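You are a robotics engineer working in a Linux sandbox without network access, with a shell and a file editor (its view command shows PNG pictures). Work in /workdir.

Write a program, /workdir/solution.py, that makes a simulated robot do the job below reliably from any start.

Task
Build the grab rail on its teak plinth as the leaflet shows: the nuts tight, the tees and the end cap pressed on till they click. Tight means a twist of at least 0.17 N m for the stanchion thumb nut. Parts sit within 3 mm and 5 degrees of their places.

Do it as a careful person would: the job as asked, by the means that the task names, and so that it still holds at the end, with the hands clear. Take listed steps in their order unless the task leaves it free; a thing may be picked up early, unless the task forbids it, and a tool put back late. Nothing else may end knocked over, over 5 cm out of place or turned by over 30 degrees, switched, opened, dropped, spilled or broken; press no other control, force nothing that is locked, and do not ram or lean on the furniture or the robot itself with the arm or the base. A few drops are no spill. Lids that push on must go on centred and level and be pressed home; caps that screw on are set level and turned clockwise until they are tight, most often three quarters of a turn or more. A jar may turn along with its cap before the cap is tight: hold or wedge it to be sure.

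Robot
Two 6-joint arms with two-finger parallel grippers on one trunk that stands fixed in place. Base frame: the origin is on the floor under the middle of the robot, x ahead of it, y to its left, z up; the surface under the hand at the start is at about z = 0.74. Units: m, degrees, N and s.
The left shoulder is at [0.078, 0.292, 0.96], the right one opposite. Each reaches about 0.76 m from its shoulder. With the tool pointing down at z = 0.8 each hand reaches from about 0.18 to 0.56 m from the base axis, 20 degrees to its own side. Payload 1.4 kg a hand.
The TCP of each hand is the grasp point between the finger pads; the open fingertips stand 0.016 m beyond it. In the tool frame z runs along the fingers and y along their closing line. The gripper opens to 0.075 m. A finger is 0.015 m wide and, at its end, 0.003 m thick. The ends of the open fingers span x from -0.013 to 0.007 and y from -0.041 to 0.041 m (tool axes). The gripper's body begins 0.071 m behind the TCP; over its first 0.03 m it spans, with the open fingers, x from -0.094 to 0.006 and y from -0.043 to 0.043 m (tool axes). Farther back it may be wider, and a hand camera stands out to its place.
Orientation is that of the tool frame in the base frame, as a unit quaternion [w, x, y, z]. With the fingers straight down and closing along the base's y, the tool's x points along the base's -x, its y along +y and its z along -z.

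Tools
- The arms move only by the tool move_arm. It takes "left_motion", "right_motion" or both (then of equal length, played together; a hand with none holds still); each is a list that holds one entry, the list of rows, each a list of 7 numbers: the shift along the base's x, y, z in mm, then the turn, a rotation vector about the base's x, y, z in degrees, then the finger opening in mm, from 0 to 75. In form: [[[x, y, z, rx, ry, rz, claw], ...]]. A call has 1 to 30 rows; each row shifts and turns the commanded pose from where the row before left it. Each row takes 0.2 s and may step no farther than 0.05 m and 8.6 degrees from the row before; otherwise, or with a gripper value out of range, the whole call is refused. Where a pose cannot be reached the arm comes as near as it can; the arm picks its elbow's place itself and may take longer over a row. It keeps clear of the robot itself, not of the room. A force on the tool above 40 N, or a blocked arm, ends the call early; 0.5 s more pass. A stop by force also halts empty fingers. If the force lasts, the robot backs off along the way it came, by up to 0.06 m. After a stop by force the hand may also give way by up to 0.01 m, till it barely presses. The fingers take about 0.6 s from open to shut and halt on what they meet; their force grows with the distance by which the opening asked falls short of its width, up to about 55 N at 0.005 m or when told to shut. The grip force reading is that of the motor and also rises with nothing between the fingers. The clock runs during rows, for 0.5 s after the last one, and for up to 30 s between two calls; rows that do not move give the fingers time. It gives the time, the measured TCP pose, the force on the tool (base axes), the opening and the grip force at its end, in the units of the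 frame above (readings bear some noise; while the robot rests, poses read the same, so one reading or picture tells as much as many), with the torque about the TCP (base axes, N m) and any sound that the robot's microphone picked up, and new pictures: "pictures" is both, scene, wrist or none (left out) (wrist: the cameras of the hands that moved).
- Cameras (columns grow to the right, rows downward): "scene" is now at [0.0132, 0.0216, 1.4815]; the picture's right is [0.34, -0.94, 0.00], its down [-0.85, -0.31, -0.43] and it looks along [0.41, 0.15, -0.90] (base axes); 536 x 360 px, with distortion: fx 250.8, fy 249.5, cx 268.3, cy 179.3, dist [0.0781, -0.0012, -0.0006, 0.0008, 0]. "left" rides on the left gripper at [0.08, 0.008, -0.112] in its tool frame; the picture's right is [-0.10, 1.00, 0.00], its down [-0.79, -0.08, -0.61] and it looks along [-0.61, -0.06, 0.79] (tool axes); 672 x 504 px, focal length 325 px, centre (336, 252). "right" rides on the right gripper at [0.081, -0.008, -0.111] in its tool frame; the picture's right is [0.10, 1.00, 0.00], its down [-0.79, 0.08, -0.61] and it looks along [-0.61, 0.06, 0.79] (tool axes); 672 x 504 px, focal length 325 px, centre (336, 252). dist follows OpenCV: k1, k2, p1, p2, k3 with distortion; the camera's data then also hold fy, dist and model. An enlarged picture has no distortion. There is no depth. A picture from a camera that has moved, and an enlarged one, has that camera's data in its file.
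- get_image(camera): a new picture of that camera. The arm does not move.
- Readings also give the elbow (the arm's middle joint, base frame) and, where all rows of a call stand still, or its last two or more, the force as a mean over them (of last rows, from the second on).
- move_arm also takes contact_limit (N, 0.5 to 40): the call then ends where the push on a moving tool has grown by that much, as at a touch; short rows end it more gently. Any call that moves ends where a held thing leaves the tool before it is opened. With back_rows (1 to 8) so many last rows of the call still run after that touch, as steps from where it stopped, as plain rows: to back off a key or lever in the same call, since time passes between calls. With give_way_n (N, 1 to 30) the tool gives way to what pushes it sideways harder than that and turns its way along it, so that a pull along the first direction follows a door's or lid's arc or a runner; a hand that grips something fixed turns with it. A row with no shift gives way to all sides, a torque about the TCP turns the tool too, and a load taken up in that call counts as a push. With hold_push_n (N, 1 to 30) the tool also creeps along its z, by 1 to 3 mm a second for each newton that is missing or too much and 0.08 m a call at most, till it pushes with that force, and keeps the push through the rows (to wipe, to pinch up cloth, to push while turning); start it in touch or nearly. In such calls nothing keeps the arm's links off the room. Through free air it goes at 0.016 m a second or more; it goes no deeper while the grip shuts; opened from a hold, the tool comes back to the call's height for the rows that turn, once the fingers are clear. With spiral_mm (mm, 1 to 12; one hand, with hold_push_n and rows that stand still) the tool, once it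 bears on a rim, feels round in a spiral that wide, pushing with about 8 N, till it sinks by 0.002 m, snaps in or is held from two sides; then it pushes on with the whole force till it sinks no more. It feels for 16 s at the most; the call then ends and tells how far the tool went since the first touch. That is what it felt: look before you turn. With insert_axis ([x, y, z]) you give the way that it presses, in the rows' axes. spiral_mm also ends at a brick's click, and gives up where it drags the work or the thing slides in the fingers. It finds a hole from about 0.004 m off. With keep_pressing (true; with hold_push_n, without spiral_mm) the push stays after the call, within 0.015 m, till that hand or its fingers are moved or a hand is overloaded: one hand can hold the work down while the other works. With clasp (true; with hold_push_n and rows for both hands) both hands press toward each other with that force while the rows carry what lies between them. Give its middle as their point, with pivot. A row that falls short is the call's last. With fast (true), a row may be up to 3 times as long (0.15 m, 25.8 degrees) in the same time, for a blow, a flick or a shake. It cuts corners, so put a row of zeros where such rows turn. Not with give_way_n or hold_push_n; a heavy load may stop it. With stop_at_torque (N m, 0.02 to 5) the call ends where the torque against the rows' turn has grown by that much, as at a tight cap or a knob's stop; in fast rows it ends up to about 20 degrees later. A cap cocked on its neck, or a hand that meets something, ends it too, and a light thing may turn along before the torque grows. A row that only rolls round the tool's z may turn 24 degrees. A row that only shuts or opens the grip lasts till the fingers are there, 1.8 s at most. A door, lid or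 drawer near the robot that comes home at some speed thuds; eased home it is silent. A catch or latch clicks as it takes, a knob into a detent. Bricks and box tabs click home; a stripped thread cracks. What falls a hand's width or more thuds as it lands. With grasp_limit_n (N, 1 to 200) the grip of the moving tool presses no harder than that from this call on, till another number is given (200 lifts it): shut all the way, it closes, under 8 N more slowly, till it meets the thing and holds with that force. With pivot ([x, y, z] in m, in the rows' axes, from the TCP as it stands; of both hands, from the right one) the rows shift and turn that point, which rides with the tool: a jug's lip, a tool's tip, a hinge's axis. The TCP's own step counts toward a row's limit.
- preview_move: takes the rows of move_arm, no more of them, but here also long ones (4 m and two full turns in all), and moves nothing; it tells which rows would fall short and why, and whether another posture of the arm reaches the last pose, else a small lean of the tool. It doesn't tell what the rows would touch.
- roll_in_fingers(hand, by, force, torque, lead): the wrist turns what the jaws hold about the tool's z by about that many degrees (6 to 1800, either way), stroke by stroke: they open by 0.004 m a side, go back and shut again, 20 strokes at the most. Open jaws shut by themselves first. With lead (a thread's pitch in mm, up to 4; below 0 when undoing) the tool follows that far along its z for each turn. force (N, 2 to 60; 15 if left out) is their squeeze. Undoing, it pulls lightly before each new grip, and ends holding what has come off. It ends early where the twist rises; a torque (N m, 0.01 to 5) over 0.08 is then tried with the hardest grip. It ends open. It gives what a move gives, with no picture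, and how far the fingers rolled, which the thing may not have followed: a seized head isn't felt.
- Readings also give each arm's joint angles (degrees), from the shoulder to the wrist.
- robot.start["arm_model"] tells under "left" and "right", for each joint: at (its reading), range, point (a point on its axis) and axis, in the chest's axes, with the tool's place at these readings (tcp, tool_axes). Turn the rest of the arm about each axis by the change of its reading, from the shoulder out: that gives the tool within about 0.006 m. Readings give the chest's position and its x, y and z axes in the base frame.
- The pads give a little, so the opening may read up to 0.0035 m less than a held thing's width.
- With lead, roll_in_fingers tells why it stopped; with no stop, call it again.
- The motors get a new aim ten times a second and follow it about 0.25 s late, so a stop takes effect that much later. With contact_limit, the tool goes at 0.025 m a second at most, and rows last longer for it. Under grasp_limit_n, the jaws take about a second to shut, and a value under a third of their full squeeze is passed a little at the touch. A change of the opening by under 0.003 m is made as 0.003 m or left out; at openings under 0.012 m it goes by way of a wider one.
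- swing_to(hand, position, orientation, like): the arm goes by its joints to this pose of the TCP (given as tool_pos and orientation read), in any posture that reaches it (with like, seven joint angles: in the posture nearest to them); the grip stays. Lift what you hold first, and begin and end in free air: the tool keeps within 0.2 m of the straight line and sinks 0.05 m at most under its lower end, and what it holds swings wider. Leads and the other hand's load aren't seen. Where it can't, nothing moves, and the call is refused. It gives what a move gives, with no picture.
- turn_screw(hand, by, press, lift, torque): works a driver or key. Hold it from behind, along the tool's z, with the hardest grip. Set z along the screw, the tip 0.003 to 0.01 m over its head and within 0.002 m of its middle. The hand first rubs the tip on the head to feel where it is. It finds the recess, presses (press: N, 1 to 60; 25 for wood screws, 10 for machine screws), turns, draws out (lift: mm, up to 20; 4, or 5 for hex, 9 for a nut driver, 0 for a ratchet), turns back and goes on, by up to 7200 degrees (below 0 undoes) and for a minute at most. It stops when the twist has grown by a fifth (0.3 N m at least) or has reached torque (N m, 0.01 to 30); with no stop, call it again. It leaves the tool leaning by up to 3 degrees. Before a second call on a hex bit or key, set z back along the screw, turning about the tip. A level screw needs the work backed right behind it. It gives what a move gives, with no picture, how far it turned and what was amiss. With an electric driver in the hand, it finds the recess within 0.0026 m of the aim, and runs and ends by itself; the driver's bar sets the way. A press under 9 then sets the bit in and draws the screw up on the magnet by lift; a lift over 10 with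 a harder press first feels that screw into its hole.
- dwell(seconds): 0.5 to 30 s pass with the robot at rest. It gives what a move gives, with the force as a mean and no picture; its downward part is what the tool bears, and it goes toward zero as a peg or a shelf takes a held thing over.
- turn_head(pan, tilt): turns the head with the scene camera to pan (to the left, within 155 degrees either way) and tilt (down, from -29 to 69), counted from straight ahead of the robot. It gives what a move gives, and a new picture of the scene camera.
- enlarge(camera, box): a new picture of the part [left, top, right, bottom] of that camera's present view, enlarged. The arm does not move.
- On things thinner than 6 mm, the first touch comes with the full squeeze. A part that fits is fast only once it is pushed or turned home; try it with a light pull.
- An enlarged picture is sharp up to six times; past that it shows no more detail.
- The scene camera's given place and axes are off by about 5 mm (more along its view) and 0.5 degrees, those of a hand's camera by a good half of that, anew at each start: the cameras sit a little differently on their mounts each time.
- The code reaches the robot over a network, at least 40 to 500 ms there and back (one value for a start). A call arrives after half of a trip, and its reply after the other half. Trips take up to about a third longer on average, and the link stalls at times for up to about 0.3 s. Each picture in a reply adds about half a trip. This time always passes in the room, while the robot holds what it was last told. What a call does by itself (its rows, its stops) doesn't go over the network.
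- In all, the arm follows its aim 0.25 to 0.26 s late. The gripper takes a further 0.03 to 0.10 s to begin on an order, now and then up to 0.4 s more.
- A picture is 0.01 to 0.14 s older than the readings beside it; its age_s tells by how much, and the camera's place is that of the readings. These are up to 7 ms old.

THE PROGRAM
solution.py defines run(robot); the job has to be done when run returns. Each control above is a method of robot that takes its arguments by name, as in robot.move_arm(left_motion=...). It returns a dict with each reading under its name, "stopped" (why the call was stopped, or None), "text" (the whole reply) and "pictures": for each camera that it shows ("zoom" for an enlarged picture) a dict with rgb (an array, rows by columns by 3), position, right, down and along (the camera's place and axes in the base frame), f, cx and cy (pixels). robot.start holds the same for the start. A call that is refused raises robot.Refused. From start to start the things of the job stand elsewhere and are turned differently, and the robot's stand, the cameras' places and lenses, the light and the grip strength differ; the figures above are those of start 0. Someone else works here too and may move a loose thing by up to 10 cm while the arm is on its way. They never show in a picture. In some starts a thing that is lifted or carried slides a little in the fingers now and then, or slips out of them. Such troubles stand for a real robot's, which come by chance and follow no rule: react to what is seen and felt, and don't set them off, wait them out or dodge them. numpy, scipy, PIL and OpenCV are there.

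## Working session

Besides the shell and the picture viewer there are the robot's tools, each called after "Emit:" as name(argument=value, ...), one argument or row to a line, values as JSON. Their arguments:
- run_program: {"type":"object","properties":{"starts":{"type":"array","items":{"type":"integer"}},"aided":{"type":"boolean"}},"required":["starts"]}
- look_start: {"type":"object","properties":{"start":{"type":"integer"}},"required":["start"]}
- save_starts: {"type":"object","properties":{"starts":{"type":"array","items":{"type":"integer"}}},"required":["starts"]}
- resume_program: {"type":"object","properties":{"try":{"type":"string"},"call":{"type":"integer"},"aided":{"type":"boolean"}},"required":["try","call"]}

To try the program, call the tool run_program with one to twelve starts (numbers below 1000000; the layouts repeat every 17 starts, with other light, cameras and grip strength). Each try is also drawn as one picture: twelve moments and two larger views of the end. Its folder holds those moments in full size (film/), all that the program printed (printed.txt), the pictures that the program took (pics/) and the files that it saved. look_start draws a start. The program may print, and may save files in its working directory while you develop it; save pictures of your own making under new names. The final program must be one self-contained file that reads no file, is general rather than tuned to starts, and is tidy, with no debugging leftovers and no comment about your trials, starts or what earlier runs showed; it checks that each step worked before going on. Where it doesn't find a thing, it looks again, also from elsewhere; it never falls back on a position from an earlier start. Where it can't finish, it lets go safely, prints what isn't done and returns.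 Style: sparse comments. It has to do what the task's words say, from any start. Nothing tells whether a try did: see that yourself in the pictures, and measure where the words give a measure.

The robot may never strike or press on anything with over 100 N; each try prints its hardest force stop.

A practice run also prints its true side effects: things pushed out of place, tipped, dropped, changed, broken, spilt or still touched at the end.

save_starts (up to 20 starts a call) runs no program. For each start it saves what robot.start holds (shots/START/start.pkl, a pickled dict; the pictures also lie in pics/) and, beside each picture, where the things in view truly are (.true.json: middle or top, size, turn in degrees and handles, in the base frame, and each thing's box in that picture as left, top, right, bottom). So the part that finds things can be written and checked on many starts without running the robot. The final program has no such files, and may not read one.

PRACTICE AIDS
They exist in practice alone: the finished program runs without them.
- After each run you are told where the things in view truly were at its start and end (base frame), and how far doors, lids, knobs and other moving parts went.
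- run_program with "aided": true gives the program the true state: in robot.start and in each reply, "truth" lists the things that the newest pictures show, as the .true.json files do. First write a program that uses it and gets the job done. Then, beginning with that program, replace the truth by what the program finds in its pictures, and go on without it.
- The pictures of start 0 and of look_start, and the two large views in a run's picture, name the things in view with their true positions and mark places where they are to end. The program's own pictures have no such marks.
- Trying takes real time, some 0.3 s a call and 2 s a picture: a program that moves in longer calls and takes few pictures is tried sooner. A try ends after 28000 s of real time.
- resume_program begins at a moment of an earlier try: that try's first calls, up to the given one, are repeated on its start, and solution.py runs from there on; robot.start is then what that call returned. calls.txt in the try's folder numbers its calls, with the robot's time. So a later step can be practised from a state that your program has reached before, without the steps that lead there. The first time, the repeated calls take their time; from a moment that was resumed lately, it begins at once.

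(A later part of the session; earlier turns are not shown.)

```bash
cd /workdir; cat src/c_vision.py; cat dev/harness.py dev/full.py dev/build.py dev/t.sh dev/n.sh; ls runs | tail -20
```

```text
# ---------------------------------------------------------------- pictures

class View:
    """A picture without distortion, and its camera's pose."""

    def __init__(self, picture):
        self.rgb = np.asarray(picture['rgb'], np.float32)
        self.f, self.centre = picture['f'], np.array([picture['cx'], picture['cy']], float)
        axes = np.array([picture['right'], picture['down'], picture['along']], float).T
        self.pose = pose(picture['position'], Rotation.from_matrix(axes).as_matrix())
        self.size = np.array(self.rgb.shape[1::-1])

    def project(self, P):
        return P[..., :2] / np.maximum(P[..., 2:], 1e-3) * self.f + self.centre

    def inside(self, uv, margin):
        return np.all((uv >= margin) & (uv <= self.size - 1 - margin), axis=-1)

    def sample(self, uv):
        uv = uv.astype(np.float32)
        return cv2.remap(self.rgb, uv[..., 0], uv[..., 1], cv2.INTER_LINEAR, borderMode=cv2.BORDER_REPLICATE)


def overhead(views, low, high, height):
    """What cameras in one place see of a level plane, as one picture from above with a pixel per mm."""
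    x, y = np.meshgrid(np.arange(low[0], high[0], MM), np.arange(high[1], low[1], -MM))
    P = np.stack([x, y, np.full(x.shape, height)], -1)
    rgb, best = np.zeros(P.shape, np.float32), np.full(x.shape, -np.inf)
    for view in views:
        uv = view.project(apply(inv(view.pose), P))
        inset = np.minimum(uv, view.size - 1 - uv).min(-1)
        rgb[inset > best] = view.sample(uv)[inset > best]
        best = np.maximum(best, inset)
    eye = views[0].pose[:3, 3]
    top = View(dict(rgb=rgb, position=eye, right=EX, down=-EY, along=-EZ, f=(eye[2] - height) / MM,
                    cx=(eye[0] - low[0]) / MM, cy=(high[1] - eye[1]) / MM))
    top.places, top.valid = P, best > 0
    return top


def may_hide(front, front_radius, back, back_radius):
    along = np.clip(front @ back / (back @ back), 0, 1)
    return norm(front - along * back) < front_radius + along * back_radius + 5 * MM


def outline(shape, T, view, blockers, spacing):
    """Visible edge points of a shape posed at T in the camera: places, image normals, looks."""
    eye = inv(T)[:3, 3]
    chains = []
    for solid in shape.solids:
        P = apply(T, solid.points)
        if solid.look and P[:, 2].min() > 5 * MM:
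            hull = cv2.convexHull(view.project(P).astype(np.float32), returnPoints=False)[:, 0]
            chains.append((solid.points[hull], solid.look, solid))
    for points, normal, look in shape.rims:
        if normal @ (eye - points[0]) > 0.25 * norm(eye - points[0]) and apply(T, points)[:, 2].min() > 5 * MM:
            chains.append((points, look, None))
    sight = apply(T, shape.middle)
    blockers = [(other, B, margin) for other, B, margin in blockers if may_hide(apply(B, other.middle), other.radius, sight, shape.radius)]
    places, normals, looks = [np.zeros((0, 3))], [np.zeros((0, 2))], []
    for points, look, owner in chains:
        points = np.vstack([points, points[:1]])
        P = apply(T, points)
        uv = view.project(P)
        step = np.diff(uv, axis=0)
        length = np.hypot(*step.T) + 1e-9
        run = np.r_[0, np.cumsum(length)]
        at = np.arange(spacing / 2, run[-1], min(spacing, run[-1] / 24))
        i = np.searchsorted(run, at) - 1
        s = (at - run[i]) / length[i]
        s = s / P[i + 1, 2] / (s / P[i + 1, 2] + (1 - s) / P[i, 2])
        place = points[i] + s[:, None] * (points[i + 1] - points[i])
        side = np.sign(np.sum(uv[:-1, 0] * uv[1:, 1] - uv[1:, 0] * uv[:-1, 1]))
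        normal = side * np.c_[step[i, 1], -step[i, 0]] / length[i, None]
        seen = view.inside(view.project(apply(T, place)), 3)
        place, normal = place[seen], normal[seen]
        seen = np.ones(len(place), bool)
        for other in shape.solids:
            if other is not owner:
                seen &= ~other.hides(eye, place, 0.3 * MM if owner else min(0, other.distance(points).max()) - 0.3 * MM)
        for other, B, margin in blockers:
            to_other = inv(B) @ T
            for solid in other.solids:
                seen &= ~solid.hides(apply(to_other, eye), apply(to_other, place), margin)
        places.append(place[seen])
        normals.append(normal[seen])
        looks += [look] * int(seen.sum())
    return np.vstack(places), np.vstack(normals), np.array(looks)


def edge_strength(colours, step, look):
    """How much a step in colour, from inside outward, looks like an edge with this look."""
    red, green, blue = np.moveaxis(step / (colours + 12), -1, 0)
    if look == 'warm':
        return 1.6 * (green - red)
    if look == 'gold':
        return blue - 0.6 * red - 0.4 * green
    if look == 'stud':
        return red - blue
    if look == 'dark':
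        return step[..., 1] / 90
    return np.sqrt(np.mean(step ** 2, -1) / (0.5 * colours.mean(-1) + 80) ** 2 + 4 * (red - green) ** 2)


def search(top, shape, poses, reach, blockers=()):
    """Slides a shape's outline over an overhead picture; gives (score, shifted pose) for each pose."""
    reach, play = round(reach / MM), 2 + 2 * (shape.radius > 0.1)
    colours = cv2.GaussianBlur(top.rgb, (0, 0), 0.8)
    dy, dx = np.gradient(colours, axis=(0, 1))
    to_camera = inv(top.pose)
    blockers = [(other, to_camera @ B, margin) for other, B, margin in blockers]

    @functools.cache
    def response(look, direction):
        c, s = math.cos(direction * math.pi / 8), math.sin(direction * math.pi / 8)
        strength = edge_strength(colours, c * dx + s * dy, look) - 0.8 * np.abs(edge_strength(colours, c * dy - s * dx, look))
        strength = np.tanh(np.maximum(strength, 0) / 0.05).astype(np.float32) * top.valid
        return np.pad(cv2.blur(cv2.dilate(strength, np.ones((play, play))), (2, 2), anchor=(0, 0)), reach)

    found = []
    for T in poses:
        P, normals, looks = outline(shape, to_camera @ T, top, blockers, 3 + shape.radius / (25 * MM))
        uv = np.round(top.project(apply(to_camera @ T, P))).astype(int)
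        directions = np.round(np.arctan2(normals[:, 1], normals[:, 0]) * 8 / math.pi).astype(int)
        score = np.zeros((2 * reach + 1,) * 2, np.float32)
        for (u, v), look, direction in zip(uv, looks, directions):
            score += response(look, direction % (8 if look == 'any' else 16))[v:v + 2 * reach + 1, u:u + 2 * reach + 1]
        v, u = np.unravel_index(score.argmax(), score.shape)
        found.append((score[v, u] / (len(uv) + 5), shift((u - reach) * MM, (reach - v) * MM) @ T))
    return sorted(found, key=lambda item: -item[0])


def slide(view, shape, poses, reach, blockers):
    middle = apply(poses[0], shape.middle)
    half = 1.3 * shape.radius + reach + 8 * MM
    return search(overhead([view], middle - half, middle + half, middle[2]), shape, poses, reach, blockers)


def find_edges(view, uv, normals, looks, reach):
    """Distance along each normal to the best edge within reach, and its weight."""
    pitch = max(1.0, reach / 14)
    along = np.arange(-math.ceil(reach / pitch) - 3, math.ceil(reach / pitch) + 4) * pitch
    lines = uv[:, None] + along[None, :, None] * normals[:, None]
    across = normals[:, None, ::-1] * (1, -1) * pitch
    colours = sum(view.sample(lines + k * across) for k in (-2, -1, 0, 1, 2)) / 5
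    colours = cv2.GaussianBlur(colours, (5, 1), 0.8)
    strength = np.zeros(colours.shape[:2])
    for look in set(looks):
        strength[looks == look] = edge_strength(colours[looks == look], np.gradient(colours[looks == look], axis=1), look)
    middle = strength[:, 1:-1]
    peak = (middle >= strength[:, :-2]) & (middle > strength[:, 2:]) & (np.abs(along[1:-1]) <= reach + 0.5)
    score = np.where(peak, np.sqrt(np.maximum(middle, 0)), 0) * np.exp(-0.5 * (along[1:-1] / reach) ** 2)
    best, rows = score.argmax(1) + 1, np.arange(len(uv))
    a, b, c = (strength[rows, best + k] for k in (-1, 0, 1))
    offset = along[best] + pitch * np.clip(0.5 * (a - c) / np.minimum(a - 2 * b + c, -1e-9), -0.5, 0.5)
    return offset, np.clip(b / 0.04 - 0.25, 0, 1) * (score.max(1) > 0)


class Fit:
    """Shifts and turns a frame, within given spreads, until its shapes' outlines lie on a picture's edges.

    parts: (shape, pose in the frame). blockers: (shape, pose, margin) of what may hide them."""

    def __init__(self, view, frame, parts, spread, reaches, blockers=()):
        self.view, self.first, self.parts, self.spread = view, inv(view.pose) @ frame, parts, np.asarray(spread, float)
        self.blockers = [(shape, inv(view.pose) @ T, margin) for shape, T, margin in blockers]
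        self.x = np.zeros(6)
        for reach in reaches:
            self.match(reach * MM)
            self.solve()
        self.seen = self.first @ twist(self.x)
        self.pose = view.pose @ self.seen

    def match(self, reach):
        frame, found = self.first @ twist(self.x), []
        for k, (shape, T) in enumerate(self.parts):
            others = [(other, frame @ B, -0.5 * MM) for i, (other, B) in enumerate(self.parts) if i != k]
            P, normals, looks = outline(shape, frame @ T, self.view, self.blockers + others, 3 + shape.radius / (35 * MM))
            found.append((apply(T, P), normals, looks))
        self.points, self.normals, looks = (np.concatenate(item) for item in zip(*found))
        self.target, self.weight, self.scale = np.zeros(0), np.zeros(0), 1.0
        if len(looks):
            seen = apply(frame, self.points)
            pixels = max(2.2, reach * self.view.f / np.median(seen[:, 2]))
            uv = self.view.project(seen)
            offset, self.weight = find_edges(self.view, uv, self.normals, looks, pixels)
            self.target, self.scale = np.sum(uv * self.normals, 1) + offset, max(0.6, pixels / 4)

    def errors(self, x):
        return np.sum(self.view.project(apply(self.first @ twist(x), self.points)) * self.normals, 1) - self.target

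    def solve(self):
        error = self.errors(self.x)
        J = np.array([(self.errors(self.x + d) - error) / 1e-3 for d in np.diag(self.spread * 1e-3)]).T
        step = np.zeros(6)
        for loose in (3, 2, 1.4, 1, 1, 1):
            # Neighbouring edge points err together, so each counts as a part of one measurement.
            w = 0.25 * self.weight / (1 + ((error + J @ step) / (self.scale * loose)) ** 2) ** 2 / self.scale ** 2
            H = J.T @ (J * w[:, None]) + np.eye(6)
            step = -np.linalg.solve(H, J.T @ (w * error) + self.x / self.spread)
        self.x = self.x + step * self.spread
        self.covariance = np.linalg.inv(H) * np.outer(self.spread, self.spread)
        self.count = float(np.sum(self.weight * (np.abs(error + J @ step) < 2 * self.scale)))
        self.share = self.count / (len(error) + 5)
# dev only: loaded after the sources; truth-based survey, notes, fit pictures, checkpoints
import pickle,os,time,json,traceback
from PIL import Image
np.set_printoptions(precision=1,suppress=True,linewidth=200)
NAMES={'teak plinth':'plinth','stanchion pad':'pad','rail stanchion':'stanchion','stanchion thumb nut':'nut','tee fitting':'tee','rail end cap':'cap','leather grip':'grip','grab rail tube':'tube','tube rest':'rest','grab rail leaflet':'leaflet'}
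def truth_pose(t):
    n=NAMES[t['name']]; c=np.array(t['centre']); sh=KINDS[n].shape
    if n in('tube','grip'): R=turn(EZ,t['yaw']+180)
    elif n=='tee' and t['tilt']>45: R=turn(EZ,t['yaw']-90)@turn(EY,90)
    else: R=turn(EZ,wrap(t['yaw']+90,180))
    return pose(c-R[:3,:3]@sh.middle,R[:3,:3])
class Spy:
    def __init__(s,r): s.r=r; s.start=r.start; s.Refused=r.Refused; s.n=0; s.t=0; s.truth=[]; s.texts=[]
    def __getattr__(s,k):
        f=getattr(s.r,k)
        def g(**a):
            r=f(**a); s.n+=1; s.t=r.get('time',s.t); s.truth=r.get('truth',s.truth); s.last=r
            extra=[l for l in r['text'].split('\n') if l and not l.startswith(('time','left_','right_','left joints allow','right joints allow','chest','head','picture','stops so far','hardest press'))]
            if extra and k not in('get_image','enlarge'): note('REPLY',k,' | '.join(extra)[:300],'@',[f.name for f in traceback.extract_stack()[-6:-2]] if 'reach' in r['text'] else '')
            return r
        return g
SPY=None; LOG=open('notes.txt','w')
ALL=open('all.txt','w')
def note(*a):
    for f in (ALL,) if a[0].startswith('   ') else (ALL,LOG): print(f'[{SPY.n} {SPY.t:.0f}s]',*a,file=f,flush=True)
_Fit=Fit; os.makedirs('fits',exist_ok=True); _last=[None,None,0]
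class Fit(_Fit):
    def __init__(s,view,frame,parts,spread,reaches,blockers=()):
        super().__init__(view,frame,parts,spread,reaches,blockers)
        if _last[0] is not view: _last[0]=view; _last[1]=view.rgb.astype(np.uint8).copy(); _last[2]=SPY.n
        uv=view.project(apply(s.seen,s.points)); e=s.errors(s.x)
        for p,ee,ww in zip(uv,e,s.weight):
            cv2.circle(_last[1],tuple((p*16).astype(int)),16,(0,255,0) if ww>.3 and abs(ee)<2*s.scale else (255,0,255),-1,cv2.LINE_AA,4)
        Image.fromarray(_last[1]).save(f'fits/{_last[2]:04d}.jpg',quality=88)
        name=[k.name for k in KINDS.values() if k.shape is parts[0][0]]
        note('   fit',*name,'share %.2f n %.0f'%(s.share,s.count),s.x[:3]/MM,s.x[3:]/DEG)
def truth_survey(h):
    r=h.robot.turn_head(pan=5,tilt=58); T={}
    for t in h.robot.start.get('truth',[])+r['truth']: T[t['name'],tuple(np.round(t['centre'],2))]=t
    h.world.things=[Thing(NAMES[t['name']],truth_pose(t)) for t in T.values() if t['name'] in NAMES]
    for t in T.values():
        if t['name'].startswith(('teal','blue')):
            c=np.array(t['centre'])[:2]-(.085*t['name'].startswith('blue'),0); h.world.corner=c-(.07,-.813)
            h.world.clutter=[Shape([Solid(box((c[0]/MM-35,c[0]/MM+205),(c[1]/MM-88,c[1]/MM+88),(740,778)))])]
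    if not h.world.all('rest'): h.world.things.append(Thing('rest',h.world.all('grip')[0].pose@shift(-.029,0,-.029)))
    if not h.world.all('leaflet'): h.world.things.append(Thing('leaflet',h.world.all('rest')[0].pose@shift(.2,.04,0)))
    note('things',[t.name for t in h.world.things],h.world.corner*1e3)
    h.sight.calibrator.forget_place(h.world.plinth.pose,8,1)
def checkpoint(h,name):
    robot,h.robot=h.robot,None
    import copyreg
    ids={id(v):k for k,v in globals().items() if isinstance(v,(Shape,type))}; ids.update({id(v):'KINDS:'+k for k,v in KINDS.items()})
    class P(pickle.Pickler):
        def persistent_id(s,o): return ids.get(id(o))
    P(open(f'ck_{name}.pkl','wb')).dump((SPY.n,h)); h.robot=robot; note('CHECKPOINT',name,SPY.n)
def restore(path,robot):
    class U(pickle.Unpickler):
        def persistent_load(s,k): return KINDS[k[6:]] if k.startswith('KINDS:') else globals()[k]
    n,h=U(open(path,'rb')).load(); h.robot=robot; robot.n=n; return h
def nearest_truth(thing):
    c=[t for t in SPY.truth if NAMES.get(t['name'])==thing.name]
    return min(c,key=lambda t:norm(t['centre']-thing.middle)) if c else None
_measure=Hands.measure
def _m(h,arm,*a,**k):
    v=_measure(h,arm,*a,**k); P=nearest_truth(h.world.plinth)
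    if P:
        ep=h.world.plinth.middle-P['centre']; t=arm.load and nearest_truth(arm.load)
        if t: e=arm.load.middle-t['centre']; note('   TRUTH',arm.name,arm.load.name,'rel',(e-ep)/MM,'plinth',ep/MM,'yaw %.0f'%heading(-arm.tool()[:3,0]))
    return v
Hands.measure=_m
def nut_truth(n):
    t=nearest_truth(n); return t and ('%.1f'%((t['centre'][2]-TABLE)/MM),t['yaw'])
def resurvey(h):
    for a in h.arms: h.park(a)
    r=h.robot.turn_head(pan=5,tilt=58); w=h.world; keep=[t for t in w.things if t.seat is not None or t.name=='plinth']
    new=[Thing(NAMES[t['name']],truth_pose(t)) for t in r['truth'] if t['name'] in NAMES]
    new=[t for t in new if not any(k.name==t.name and norm(k.middle-t.middle)<(.2 if t.name=='plinth' else .015) for k in keep)]
    for n in('rest','leaflet'):
        if not any(t.name==n for t in new): new+=w.all(n)
    w.things=keep+new; note('things',[t.name for t in new])
LAG=open('lag.txt','w')
def lag_log(arm,k): print(arm.name[0],arm.load.name if arm.load else '-',arm.run_ups,*np.round(np.r_[arm.q/DEG,arm.sides,(arm.aim-arm.q)/DEG],3),file=LAG,flush=True)
def boot(robot,pattern):
    global SPY
    SPY=robot=Spy(robot); s=os.getcwd().split('start')[-1]
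    return restore('/workdir/runs/'+pattern%s,robot)
def rel_truth(h,thing):
    t=nearest_truth(thing); P=nearest_truth(h.world.plinth)
    return t and P and ((np.array(t['centre'])-P['centre'])/MM,t['yaw'],t.get('tilt'))
_restore=restore
def restore(path,robot):
    h=_restore(path,robot)
    for a in h.arms: a.__dict__.setdefault('busy',False)
    for t in h.world.all('tee'):
        if t.seat is not None: t.seat[2,3]=RAIL_HEIGHT*MM
    return h

_restore2=restore
def restore(path,robot):
    h=_restore2(path,robot); h.sight.__dict__.setdefault('sights',[EX,EZ]); [a.__dict__.setdefault('weight',0.) for a in h.arms]; return h

def staged(h,steps):
    try:
        for name,f in steps: f(); checkpoint(h,name)
    except BaseException:
        checkpoint(h,'fail'); raise

import traceback
def note_trouble(h,step,e):
    tb=traceback.extract_tb(e.__traceback__)
    note('TROUBLE',step.__name__,type(e).__name__,e,'@','>'.join(f.name for f in tb[1:]), tb[-1].lineno if not isinstance(e,Failed) else '')
_restore3=restore
def restore(path,robot):
    h=_restore3(path,robot); [a.__dict__.setdefault('way_out',EZ) for a in h.arms]
    for t in h.world.things: t.kind=KINDS[t.name]; t.shape=t.kind.shape
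    return h
_restore4=restore
def restore(path,robot):
    h=_restore4(path,robot)
    for a in h.arms:
        if not hasattr(a,'lens'): a.lens=View(pickle.load(open('/workdir/shots/0/start.pkl','rb'))['pictures'][a.name])
    return h
def record_zooms():
    _look=Body.look_at
    def look(h,arm,thing=None,*a):
        v=_look(h,arm,thing,*a)
        if thing is not None and thing.shape.radius<SMALL:
            h.world.settle(); h.target=thing; checkpoint(h,'z%d'%SPY.n); d=dict(vars(v)); d['rgb']=d['rgb'].astype(np.uint8)
            pickle.dump((arm.name,thing.pose,d,[d],nearest_truth(thing),nearest_truth(h.world.plinth)),open('z%d.pkl'%SPY.n,'wb'))
        return v
    Body.look_at=look
_restore5=restore
def restore(path,robot):
    h=_restore5(path,robot); h.world.__dict__.setdefault('skew',np.zeros(3)); return h
_restore6=restore
def restore(path,robot):
    h=_restore6(path,robot); [a.__dict__.setdefault('weight_at',np.zeros(3)) for a in h.arms]; return h
_restore7=restore
def restore(path,robot):
    h=_restore7(path,robot); [a.__dict__.setdefault('drift',np.zeros(6)) for a in h.arms]; return h
_restore8=restore
def restore(path,robot):
    h=_restore8(path,robot); h.__dict__.setdefault('retrying',False); return h
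_restore9=restore
def restore(path,robot):
    h=_restore9(path,robot); h.__dict__.setdefault('stretched',17); h.world.__dict__.setdefault('upset',False)
    for t in h.world.things: t.__dict__.setdefault('origin',t.pose)
    return h
import glob,traceback
for _f in sorted(glob.glob('/workdir/src/*.py'))+['/workdir/dev/harness.py']: exec(compile(open(_f).read(),_f,'exec'))
def run(robot):
    global SPY
    SPY=robot=Spy(robot); h=Job(robot)
    h.wake(); h.build()
    note('END',[(t['name'],t['centre'],t['yaw']) for t in robot.truth if t['name'] in NAMES])
# builds the final program: python3 dev/build.py [out]
import glob,re,sys,ast
src=''.join(open(f).read() for f in sorted(glob.glob('/workdir/src/*.py')))
lines=[l for l in src.split('\n') if not re.match(r'\s*(if [^:]+: )?(note|lag_log|checkpoint|note_trouble)\(',l)]
src='\n'.join(lines)
src=re.sub(r'except Exception as trouble:\n(\s+if done ==)',r'except Exception:\n\1',src)
ast.parse(src)
assert not re.search(r'\b(note|nut_truth|truth|checkpoint|SPY)\b',src)
open(sys.argv[1] if sys.argv[1:] else '/workdir/solution.py','w').write(src)
print(len(lines),'lines, longest',max(map(len,lines)))
#!/bin/bash
# troubles only
for r in "$@"; do echo "== $r"; W=${W:-210} /workdir/dev/n.sh $r | grep -E 'TROUBLE|REPLY|RESULT' | grep -vE 'torque grew|heard: snap$'; done
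#!/bin/bash
# compact notes: dev/n.sh RUN [from] [to]
sed -E 's/ ?\|? ?hardest press of base[^|]*//; s/ ?\|? ?stops so far[^|]*//; s/; the commanded pose[^@]*//' /workdir/runs/$1/notes.txt | grep -vE 'REPLY [a-z_]+ *$|\] stroke ' | awk -v a=${2:-0} -v b=${3:-99999} '{n=substr($1,2)+0; if(n>=a&&n<=b) print}' | cut -c1-${W:-200}
054_start7
055_start7
056_start7
057_start5
058_start5
059_start5
060_start5
061_start5
062_start104
062_start108
062_start109
062_start118
063_start200
063_start201
063_start202
063_start203
063_start204
063_start205
063_start206
063_start207
```

```bash
cd /workdir; W=230 dev/t.sh 063_start20{0,1,2,3,4,5,6,7}
```

```text
== 063_start200
[655 1130s] REPLY move_arm heard: snap @ 
[660 1144s] REPLY move_arm right hand out of reach, approached as far as the arm can: row 22 (row 22: the arm would meet the robot's body; short by 0.008 m and 2.0 degrees) @ ['fetch', 'approach', 'travel', 'follow']
[695 1198s] REPLY move_arm heard: snap @ 
[706 1228s] TROUBLE thread_tube Failed the fingers do not get round the tube @ thread_tube>start_tube>bring>fetch>pick 
[747 1305s] REPLY move_arm left hand out of reach, approached as far as the arm can: row 1 (row 1: the arm would meet the other arm; short by 0.004 m and 0.0 degrees) @ ['thread_tube', 'start_tube', 'shove', 'advance']
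[749 1308s] REPLY move_arm right hand out of reach, approached as far as the arm can: row 2 (row 2: the arm would meet the other arm; short by 0.004 m and 1.0 degrees) @ ['fetch', 'approach', 'travel', 'follow']
[752 1310s] REPLY move_arm right hand out of reach, approached as far as the arm can: row 2 (row 2: the arm would meet the other arm; short by 0.01 m and 3.0 degrees) @ ['bring', 'fetch', 'pick', 'run_up']
[755 1312s] REPLY move_arm right hand out of reach, approached as far as the arm can: row 1 (row 1: the arm would meet the other arm; short by 0.008 m and 3.0 degrees) @ ['bring', 'fetch', 'pick', 'run_up']
[758 1314s] REPLY move_arm right hand out of reach, approached as far as the arm can: row 1 (row 1: the arm would meet the other arm; short by 0.018 m and 6.0 degrees) @ ['bring', 'fetch', 'pick', 'run_up']
[761 1316s] REPLY move_arm right hand out of reach, approached as far as the arm can: row 1 (row 1: the arm would meet the other arm; short by 0.008 m and 3.0 degrees) @ ['bring', 'fetch', 'pick', 'run_up']
[762 1317s] TROUBLE hold_grip Refused row 1 steps farther than a row can; nothing moved @ hold_grip>bring_grip>bring>fetch>pick>run_up>play>g>call>_answer 53
[878 1503s] REPLY move_arm heard: snap @ 
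[902 1547s] RESULT 0.0 [  -0.  -124.   112.5]
== 063_start201
[54 103s] TROUBLE lay Missing the pad is not in the fingers as it should be @ lay>enter>_m>measure 
[67 133s] REPLY move_arm stopped in row 11 (left hand): the force on the tool changed by as much as was asked@ 
[147 280s] REPLY move_arm stopped in row 6 (right hand): the held thing left the tool@ 
[147 280s] TROUBLE lay Stopped stopped in row 6 (right hand): the held thing left the tool@ lay>bring>travel>follow>play 
[432 930s] TROUBLE fasten Failed the fingers do not get round the nut @ fasten>set_nut>bring>fetch>pick 
[540 1182s] REPLY move_arm stopped in row 9 (left hand): the held thing left the tool@ 
[540 1182s] TROUBLE set_tee Stopped stopped in row 9 (left hand): the held thing left the tool@ set_tee>bring>fetch>put_down>travel>follow>play 
[603 1307s] REPLY move_arm heard: snap @ 
[653 1414s] REPLY move_arm heard: snap @ 
[783 1661s] REPLY move_arm heard: snap @ 
[820 1739s] RESULT -0.625 [   0.1 -123.3  112.4]
== 063_start202
[390 781s] TROUBLE fasten Failed the fingers do not get round the nut @ fasten>set_nut>bring>fetch>pick 
[551 1117s] REPLY move_arm heard: snap @ 
[597 1205s] REPLY move_arm heard: snap @ 
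[637 1272s] TROUBLE hold_grip Failed no way to take the grip to its place @ hold_grip>bring_grip>bring>fetch>plan 
[649 1299s] TROUBLE hold_grip Failed no way to take the grip to its place @ hold_grip>bring_grip>bring>fetch>plan 
[661 1326s] TROUBLE hold_grip Failed no way to take the grip to its place @ hold_grip>bring_grip>bring>fetch>plan 
[663 1334s] TROUBLE thread_tube Failed no way to take the grip to its place @ thread_tube>attempt>hold_grip>bring_grip>bring>fetch>plan 
[667 1346s] REPLY move_arm the left upper arm leant on something, up to 8 N @ 
[679 1369s] REPLY move_arm stopped in row 3 (left hand): the force on the tool changed by as much as was asked@ 
[725 1449s] TROUBLE hold_grip Failed no way to take the grip to its place @ hold_grip>bring_grip>bring>fetch>plan 
[746 1494s] TROUBLE hold_grip Missing the plinth is not where it was @ hold_grip>_m>measure 
[755 1501s] TROUBLE hold_grip Failed no place to lay the grip down @ recover>recover>put_away 
[757 1515s] TROUBLE thread_tube Failed no place to lay the grip down @ thread_tube>attempt>recover>recover>put_away 
[770 1542s] REPLY move_arm stopped in row 3 (left hand): the force on the tool changed by as much as was asked@ 
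[782 1551s] TROUBLE thread_tube Failed no place to lay the grip down @ recover>recover>put_away 
[791 1562s] TROUBLE thread_tube Failed no place to lay the grip down @ recover>recover>put_away 
[800 1572s] TROUBLE thread_tube Failed no place to lay the grip down @ recover>recover>put_away 
[809 1583s] TROUBLE thread_tube Failed no place to lay the grip down @ recover>recover>put_away 
== 063_start203
[495 1018s] REPLY move_arm heard: snap @ 
[536 1092s] REPLY move_arm heard: snap @ 
[703 1412s] REPLY move_arm heard: snap @ 
[728 1460s] RESULT 1.25 [   0.1 -122.8  111.9]
== 063_start204
[432 861s] TROUBLE set_tee Failed the left arm cannot reach @ set_tee>bring>fetch>pick>run_up 
[497 968s] REPLY move_arm heard: snap @ 
[559 1079s] REPLY move_arm heard: snap @ 
[598 1148s] REPLY move_arm stopped in row 5 (right hand): the held thing left the tool@ 
[598 1148s] TROUBLE hold_grip Stopped stopped in row 5 (right hand): the held thing left the tool@ hold_grip>bring_grip>bring>travel>follow>play 
[717 1378s] TROUBLE thread_tube Failed the tube does not go through @ thread_tube 
[793 1501s] REPLY move_arm heard: snap @ 
[833 1570s] RESULT -0.5 [   0.1 -123.6  112.2]
== 063_start205
[295 566s] TROUBLE fasten Missing the nut is not where it was @ fasten>set_nut>bring>fetch>pick 
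[525 1054s] TROUBLE set_tee Failed a tee does not click @ set_tee 
[605 1203s] TROUBLE set_tee Failed a tee does not click @ set_tee 
[618 1231s] REPLY move_arm stopped in row 10 (left hand): the force on the tool changed by as much as was asked@ 
[652 1285s] REPLY move_arm heard: snap @ 
[696 1361s] REPLY move_arm heard: snap @ 
[728 1420s] REPLY move_arm left hand out of reach, approached as far as the arm can: row 2 (row 2: the arm would meet the other arm; short by 0.004 m and 0.0 degrees) @ ['thread_tube', 'start_tube', 'shove', 'advance']
[826 1576s] TROUBLE set_cap Missing the cap is not in the fingers as it should be @ set_cap>enter>line_up>_m>measure 
[844 1610s] REPLY move_arm stopped in row 10 (right hand): the force on the tool changed by as much as was asked@ 
[879 1666s] TROUBLE set_cap Missing the cap is not in the fingers as it should be @ set_cap>enter>line_up>_m>measure 
[897 1700s] REPLY move_arm stopped in row 11 (right hand): the force on the tool changed by as much as was asked@ 
[932 1757s] TROUBLE set_cap Missing the cap is not in the fingers as it should be @ set_cap>enter>line_up>_m>measure 
[950 1792s] REPLY move_arm stopped in row 11 (right hand): the force on the tool changed by as much as was asked@ 
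[994 1863s] REPLY move_arm heard: snap @ 
[1019 1911s] RESULT 0.625 [   0.1 -122.9  111.9]
== 063_start206
[167 265s] REPLY move_arm stopped in row 5 (left hand): the held thing left the tool@ 
[167 265s] TROUBLE fasten Stopped stopped in row 5 (left hand): the held thing left the tool@ fasten>set_nut>bring>travel>follow>play 
[394 682s] REPLY move_arm stopped in row 5 (right hand): the held thing left the tool@ 
[394 682s] TROUBLE fasten Stopped stopped in row 5 (right hand): the held thing left the tool@ fasten>set_nut>bring>travel>follow>play 
[675 1230s] REPLY move_arm heard: snap @ 
[720 1303s] REPLY move_arm heard: snap @ 
[723 1307s] TROUBLE thread_tube Failed no way to take the tube to its place @ thread_tube>start_tube>bring>fetch>plan 
[734 1346s] TROUBLE thread_tube Failed no way to take the tube to its place @ thread_tube>start_tube>bring>fetch>plan 
[743 1379s] TROUBLE thread_tube Failed no way to take the tube to its place @ thread_tube>start_tube>bring>fetch>plan 
[752 1413s] TROUBLE thread_tube Failed no way to take the tube to its place @ thread_tube>start_tube>bring>fetch>plan 
[761 1446s] TROUBLE thread_tube Failed no way to take the tube to its place @ thread_tube>start_tube>bring>fetch>plan 
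[770 1479s] TROUBLE thread_tube Failed no way to take the tube to its place @ thread_tube>start_tube>bring>fetch>plan 
== 063_start207
[495 994s] REPLY move_arm heard: snap @ 
[553 1096s] REPLY move_arm heard: snap @ 
[586 1185s] REPLY move_arm right hand out of reach, approached as far as the arm can: row 2 (row 2: the arm would meet the other arm; short by 0.007 m and 1.0 degrees) @ ['fetch', 'approach', 'travel', 'follow']
[713 1408s] REPLY move_arm heard: snap @ 
[765 1505s] RESULT 0.0 [  -0.3 -123.4  111.5]
```

```bash
cd /workdir; awk '{n=substr($1,2)+0; if(n>=508&&n<=532) print}' runs/063_start205/all.txt | cut -c1-260; echo; awk '{n=substr($1,2)+0; if(n>=588&&n<=655) print}' runs/063_start205/all.txt | grep -v ' fit ' | cut -c1-260
```

```text
[508 1029s]    fit tee share 0.62 n 139 [ 0.5  0.  -1.3] [ 0.1  0.1 -0.9]
[508 1029s]    fit tee share 0.67 n 146 [ 4.4  0.1 -0.7] [0.2 2.4 0.2]
[508 1029s]    fit tee share 0.60 n 116 [ 1.6  0.  -0.5] [ 0.2 -9.3 -0.1]
[508 1029s]    fit tee share 0.65 n 143 [4.4 0.1 0.2] [ 0.2 -6.5  0.2]
[508 1029s]    fit tee share 0.68 n 130 [ 2.4  0.2 -0.2] [0.6 1.5 0.3]
[508 1029s]    fit tee share 0.65 n 122 [ 2.1  0.6 -0.4] [ 0.1  8.6 -0.1]
[508 1029s]    fit tee share 0.70 n 133 [2.4 0.1 0.2] [ 0.3 -7.4  0.2]
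[508 1029s]    fit tee share 0.71 n 121 [ 0.2 -0.1 -1.1] [-0.1  2.7 -0. ]
[508 1029s]    fit tee share 0.78 n 113 [-0.3  0.7 -0.8] [-0.2  9.2 -0.1]
[508 1029s]    fit tee share 0.54 n 92 [ 0.4 -0.2 -1.7] [ 0.2 -5.1 -2.7]
[508 1029s]    fit tee share 0.62 n 139 [ 0.5  0.  -1.3] [ 0.1  0.1 -0.9]
[508 1029s]    fit tee share 0.56 n 123 [ 0.4 -0.3  0.2] [-0.2  7.7  2.4]
[508 1029s]    fit tee share 0.66 n 146 [ 0.1  0.2 -0.8] [ 0.6 -8.1 -1.9]
[508 1029s]    fit tee share 0.46 n 95 [-0.4 -0.5 -1.8] [ 0.1 -2.7  4.9]
[508 1029s]    fit tee share 0.50 n 107 [ 1.1  0.1 -1.5] [-0.2  1.1 -1.1]
[508 1029s]    fit tee share 0.70 n 134 [-2.5  0.4 -0.7] [ 0.9 -7.6  0.7]
[508 1029s]    fit tee share 0.33 n 68 [1.7 0.4 1.2] [-0.1 -1.3 -0.3]
[508 1029s]    fit tee share 0.41 n 79 [ 1.9 -0.  -1.4] [ 0.3 -3.7 -0.2]
[508 1029s]    fit tee share 0.36 n 73 [-0.8  0.4  4.4] [ 0.1 -1.1  0. ]
[508 1029s]    fit tee share 0.46 n 104 [-3.1  0.1  0.5] [-0.  -5.7  1.9]
[508 1029s]    fit tee share 0.43 n 101 [-1.4  0.4 -1.4] [0.6 0.8 6.3]
[508 1029s]    fit tee share 0.37 n 87 [-2.5 -0.3  1. ] [-0.1  0.4  2.3]
[508 1029s]    fit tee share 0.33 n 82 [ 3.   0.9 -2.1] [-0.  -3.3 -0.3]
[508 1029s]    fit tee share 0.40 n 80 [-1.   0.1  1.5] [-0.3 -6.5 -0.5]
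[508 1029s]    fit tee share 0.33 n 80 [1.2 0.1 1.2] [-0.2 -4.6 -0.5]
[508 1029s]    fit tee share 0.33 n 74 [-1.1  0.4 -1.3] [-0.3  0.5 -0.4]
[508 1029s]    fit tee share 0.34 n 72 [-1.9  0.2 -1.4] [-0.1  1.6 -0.3]
[508 1029s]    fit tee share 0.34 n 79 [-0.1  0.3 -1.6] [-0.2 -2.2 -0.4]
[508 1029s]    TRUTH left tee rel [  5.7   1.1 -11.3] plinth [-9.5  1.4  2.4] yaw -0
[508 1029s] line_up 1 [ 5.6  1.2 15.9  5.5  1.2 16.1] [-0.3 -0.4 -0.1]
[509 1033s]    run 3 [-0.4  0.3 -0.3] [ -0. -13.   8.  17.  -1.   4.]
[510 1033s]    fit plinth share 0.72 n 433 [ 0.2 -0.3 -0.2] [-0.  -0.5 -0. ]
[511 1033s]    fit tee share 0.74 n 136 [ 0.  -0.9 -0.5] [ 0.1  2.6 -0.1]
[511 1033s]    TRUTH left tee rel [  5.1   0.2 -11.7] plinth [-9.8  1.3  2.3] yaw -0
[511 1033s] line_up 2 [-1.6 -0.8 23.7 -1.5 -0.8 23.7] [-0.  -2.9  0.2]
[512 1036s]    run 4 [-0.7  0.1  0.5] [ 9.  8. -1. 12. 30. 12.]
[513 1036s]    fit plinth share 0.69 n 407 [ 0.6 -0.2 -0.5] [-0.  -0.4  0. ]
[514 1036s]    fit tee share 0.74 n 140 [-0.4  0.  -1.7] [0.1 2.3 0.2]
[514 1036s]    TRUTH left tee rel [ 5.3 -0.2 -9.3] plinth [-9.4  1.3  2.1] yaw -0
[514 1036s] line_up 3 [-2.3 -0.3 26.1 -2.1 -0.3 25.9] [ 0.3 -2.5  0.3]
[516 1039s]    fit plinth share 0.73 n 398 [-0.1 -1.5 -0. ] [-0.  -0.2 -0.4]
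[516 1039s]    TRUTH left tee rel [ 6.  -0.  -9.2] plinth [-9.9  0.1  2.6] yaw 0
[516 1039s] ENTRY tee 19.799999999999997 12.1 [ 4.4 -0.9  0.7]
[518 1042s] press 0.25 [(array([-1.1,  1.7, 16.8]), array([-1.3,  1. ,  7.8,  0.3, -0.1, -0.1]))] 
[519 1044s] press 0.38 [(array([ 0.2, -0.6, 20.4]), array([-1.5,  1.1,  7. ,  0.2, -0.2, -0. ]))] 
[520 1046s] press 0.50 [(array([-1.8,  0. , 24.4]), array([-2.2,  1.5,  6.2,  0.3, -0.1, -0. ]))] 
[521 1047s] press 0.62 [(array([-1.8,  1.4, 28.5]), array([-4. ,  3. ,  1.8,  0.8,  0.5, -0. ]))] 
[522 1049s] press 0.75 [(array([-2.9,  1. , 30.1]), array([-4.3,  3.1,  1.2,  0.8,  0.6,  0. ]))] 
[523 1051s] press 0.88 [(array([-3. ,  0.3, 31.4]), array([-6.2,  3.6, -1.2,  0.9,  1.1,  0.1]))] 
[524 1052s] press 1.00 [(array([-0.6, -1.1,  7.6]), array([-39.1,  18.1, -52.6,   4.4,   9.6,   0.6]))] 
[525 1054s] TROUBLE set_tee Failed a tee does not click @ set_tee 

[588 1178s]    TRUTH left tee rel [ 3.3 -0.1 -6.8] plinth [-12.    0.6   2.5] yaw -1
[589 1181s]    run 1 [-0.7  0.5 -1.8] [  3. -26. -12.  -6.   6.   7.]
[591 1181s]    TRUTH left tee rel [ 3.5 -0.4 -5.9] plinth [-10.3   1.3   2.4] yaw 1
[591 1181s] line_up 0 [-2.4 -0.1 22.8 -2.1 -0.1 22.2] [-0.8  0.  -0.4]
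[592 1185s]    run 2 [ 0.3  0.9 -0.1] [ 15.  12. -19. -19.   3.  18.]
[594 1185s]    TRUTH left tee rel [ 3.1 -0.3 -5.9] plinth [-10.4   1.1   2.3] yaw 0
[594 1185s] line_up 1 [ 0.3  0.7 23.5  0.3  0.7 23.4] [-0.2 -0.1 -0. ]
[596 1188s]    TRUTH left tee rel [ 3.4 -1.1 -6.5] plinth [-10.5   1.    2.3] yaw 0
[596 1188s] ENTRY tee 19.799999999999997 12.9 [1.  1.3 2.2]
[598 1191s] press 0.25 [(array([ 0.2, -0.9, 11.9]), array([ 1.9,  0.3, -0.6,  0.4, -0.5, -0. ]))] 
[599 1193s] press 0.38 [(array([-0.5, -0.4, 15.3]), array([ 1.7,  0.6, -1.3,  0.4, -0.5, -0. ]))] 
[600 1194s] press 0.50 [(array([ 0.7,  0.5, 18.9]), array([ 1.8,  0.7, -2.3,  0.5, -0.5, -0. ]))] 
[601 1196s] press 0.62 [(array([ 0.9, -0.8, 22.3]), array([ 1.6,  0.8, -3.3,  0.5, -0.4, -0. ]))] 
[602 1198s] press 0.75 [(array([ 0.7,  0.1, 24.7]), array([ 0. ,  1.9, -5.4,  0.8,  0. , -0.1]))] 
[603 1199s] press 0.88 [(array([ 1. , -0.7, 27.9]), array([-1.1,  2.5, -9.2,  1.1,  0.6, -0.1]))] 
[604 1201s] press 1.00 [(array([ 1.3, -1.6, 32.6]), array([ -1.1,   2.4, -10.6,   1.1,   0.6,  -0.1]))] 
[605 1203s] TROUBLE set_tee Failed a tee does not click @ set_tee 
[615 1210s]    part plinth [0.8234738984704018]
[615 1210s]    part tube [np.float64(0.39), np.float64(0.32), np.float64(0.05), np.float64(0.05), np.float64(0.02), np.float64(0.0)]
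[615 1210s]    part head [np.float64(0.3031673047734403), np.float64(0.11797919766656284)]
[615 1210s]    part grip [np.float64(0.34)]
[615 1210s]    part tee [np.float64(0.5), np.float64(0.24), np.float64(0.22), np.float64(0.19), np.float64(0.14), np.float64(0.13), np.float64(0.11), np.float64(0.1), np.float64(0.06), np.float64(0.06), np.float64(0.06), np.float64(0.05), np.float64(0.04), np.
[615 1210s]    part tee [np.float64(0.19), np.float64(0.14), np.float64(0.13), np.float64(0.11), np.float64(0.1), np.float64(0.06), np.float64(0.06), np.float64(0.06), np.float64(0.05), np.float64(0.04), np.float64(0.03), np.float64(0.01)]
[615 1210s]    part cap [np.float64(0.68), np.float64(0.67), np.float64(0.6)]
[615 1210s] survey [('plinth', 349, 32, 766), ('leaflet', 691, -60, 872), ('tube', 472, 34, 763), ('grip', 529, 20, 769), ('rest', 504, 22, 755), ('tee', 442, -155, 755), ('cap', 439, -254, 753)] [218.5 401.3]
[618 1231s] REPLY move_arm stopped in row 10 (left hand): the force on the tool changed by as much as was asked; the commanded pose now lies on the row's line, as far along as the tool got @ 
[629 1239s]    part plinth [0.8219650188337302]
[629 1239s]    part tube [np.float64(0.39), np.float64(0.3), np.float64(0.05), np.float64(0.05), np.float64(0.02), np.float64(0.01)]
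[629 1239s]    part head [np.float64(0.31089370004061995), np.float64(0.11736690861055221)]
[629 1239s]    part grip [np.float64(0.38)]
[629 1239s]    part tee [np.float64(0.5), np.float64(0.48), np.float64(0.41), np.float64(0.29), np.float64(0.25), np.float64(0.21), np.float64(0.17), np.float64(0.14), np.float64(0.13), np.float64(0.12), np.float64(0.11), np.float64(0.07), np.float64(0.06), np
[629 1239s]    part cap [np.float64(0.67), np.float64(0.67), np.float64(0.6)]
[629 1239s] survey [('plinth', 349, 32, 766), ('leaflet', 691, -61, 872), ('tube', 472, 34, 763), ('grip', 529, 22, 769), ('rest', 504, 22, 755), ('tee', 442, -155, 755), ('tee', 400, 334, 765), ('cap', 439, -254, 753)] [218.5 401.3]
[632 1255s] ADOPT tee False
[634 1258s]    ways tee [0.68, 0.1, 0.11]
[635 1262s]    run 1 [-0.7 -0.  -0.1] [  3.  10. -17.  -8.   7.  -2.]
[636 1262s]    ways tee [0.83]
[637 1265s] pick tee [-0.6 -1.5  0.3] [-0.6  0.5  1. ] [ -1.   30.8 114.3  30.8  86.3 -61.5]
[642 1271s]    TRUTH left tee rel [ 0.8 -0.9 -2. ] plinth [-9.7  1.7  2.4] yaw 1
[643 1274s]    run 1 [-0.5  0.6 -1.8] [  1. -22. -16. -14.  -3.  11.]
[645 1274s]    TRUTH left tee rel [ 0.6 -0.3 -2.4] plinth [-10.3   1.4   2.4] yaw 1
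[645 1274s] line_up 0 [-0.   0.6 22.2 -0.1  0.6 22. ] [-0.2 -0.2  0.1]
[647 1276s]    TRUTH left tee rel [ 0.4 -0.8 -3. ] plinth [-10.5   1.3   2.2] yaw 1
[647 1276s] ENTRY tee 19.799999999999997 13.4 [-0.1 -0.2  2.6]
[649 1280s] press 0.25 [(array([-2.6,  0.7, 11.2]), array([ 0.2,  0.3,  1.6,  0.2, -0.2, -0. ]))] 
[650 1282s] press 0.38 [(array([-1.8,  1.2, 15.1]), array([ 0.2,  0.5,  0.3,  0.3, -0.2,  0. ]))] 
[651 1283s] press 0.50 [(array([ 0.3, -0.1, 19.6]), array([ 0.1,  0.6, -0.8,  0.3, -0.2, -0. ]))] 
[652 1285s] REPLY move_arm heard: snap @ 
[652 1285s] press 0.62 [(array([-0.2, -0.2, 21. ]), array([-0.1,  0.9, -4.9,  0.4, -0. , -0. ]))] heard: snap
[655 1289s] CHECKPOINT 11 655
```

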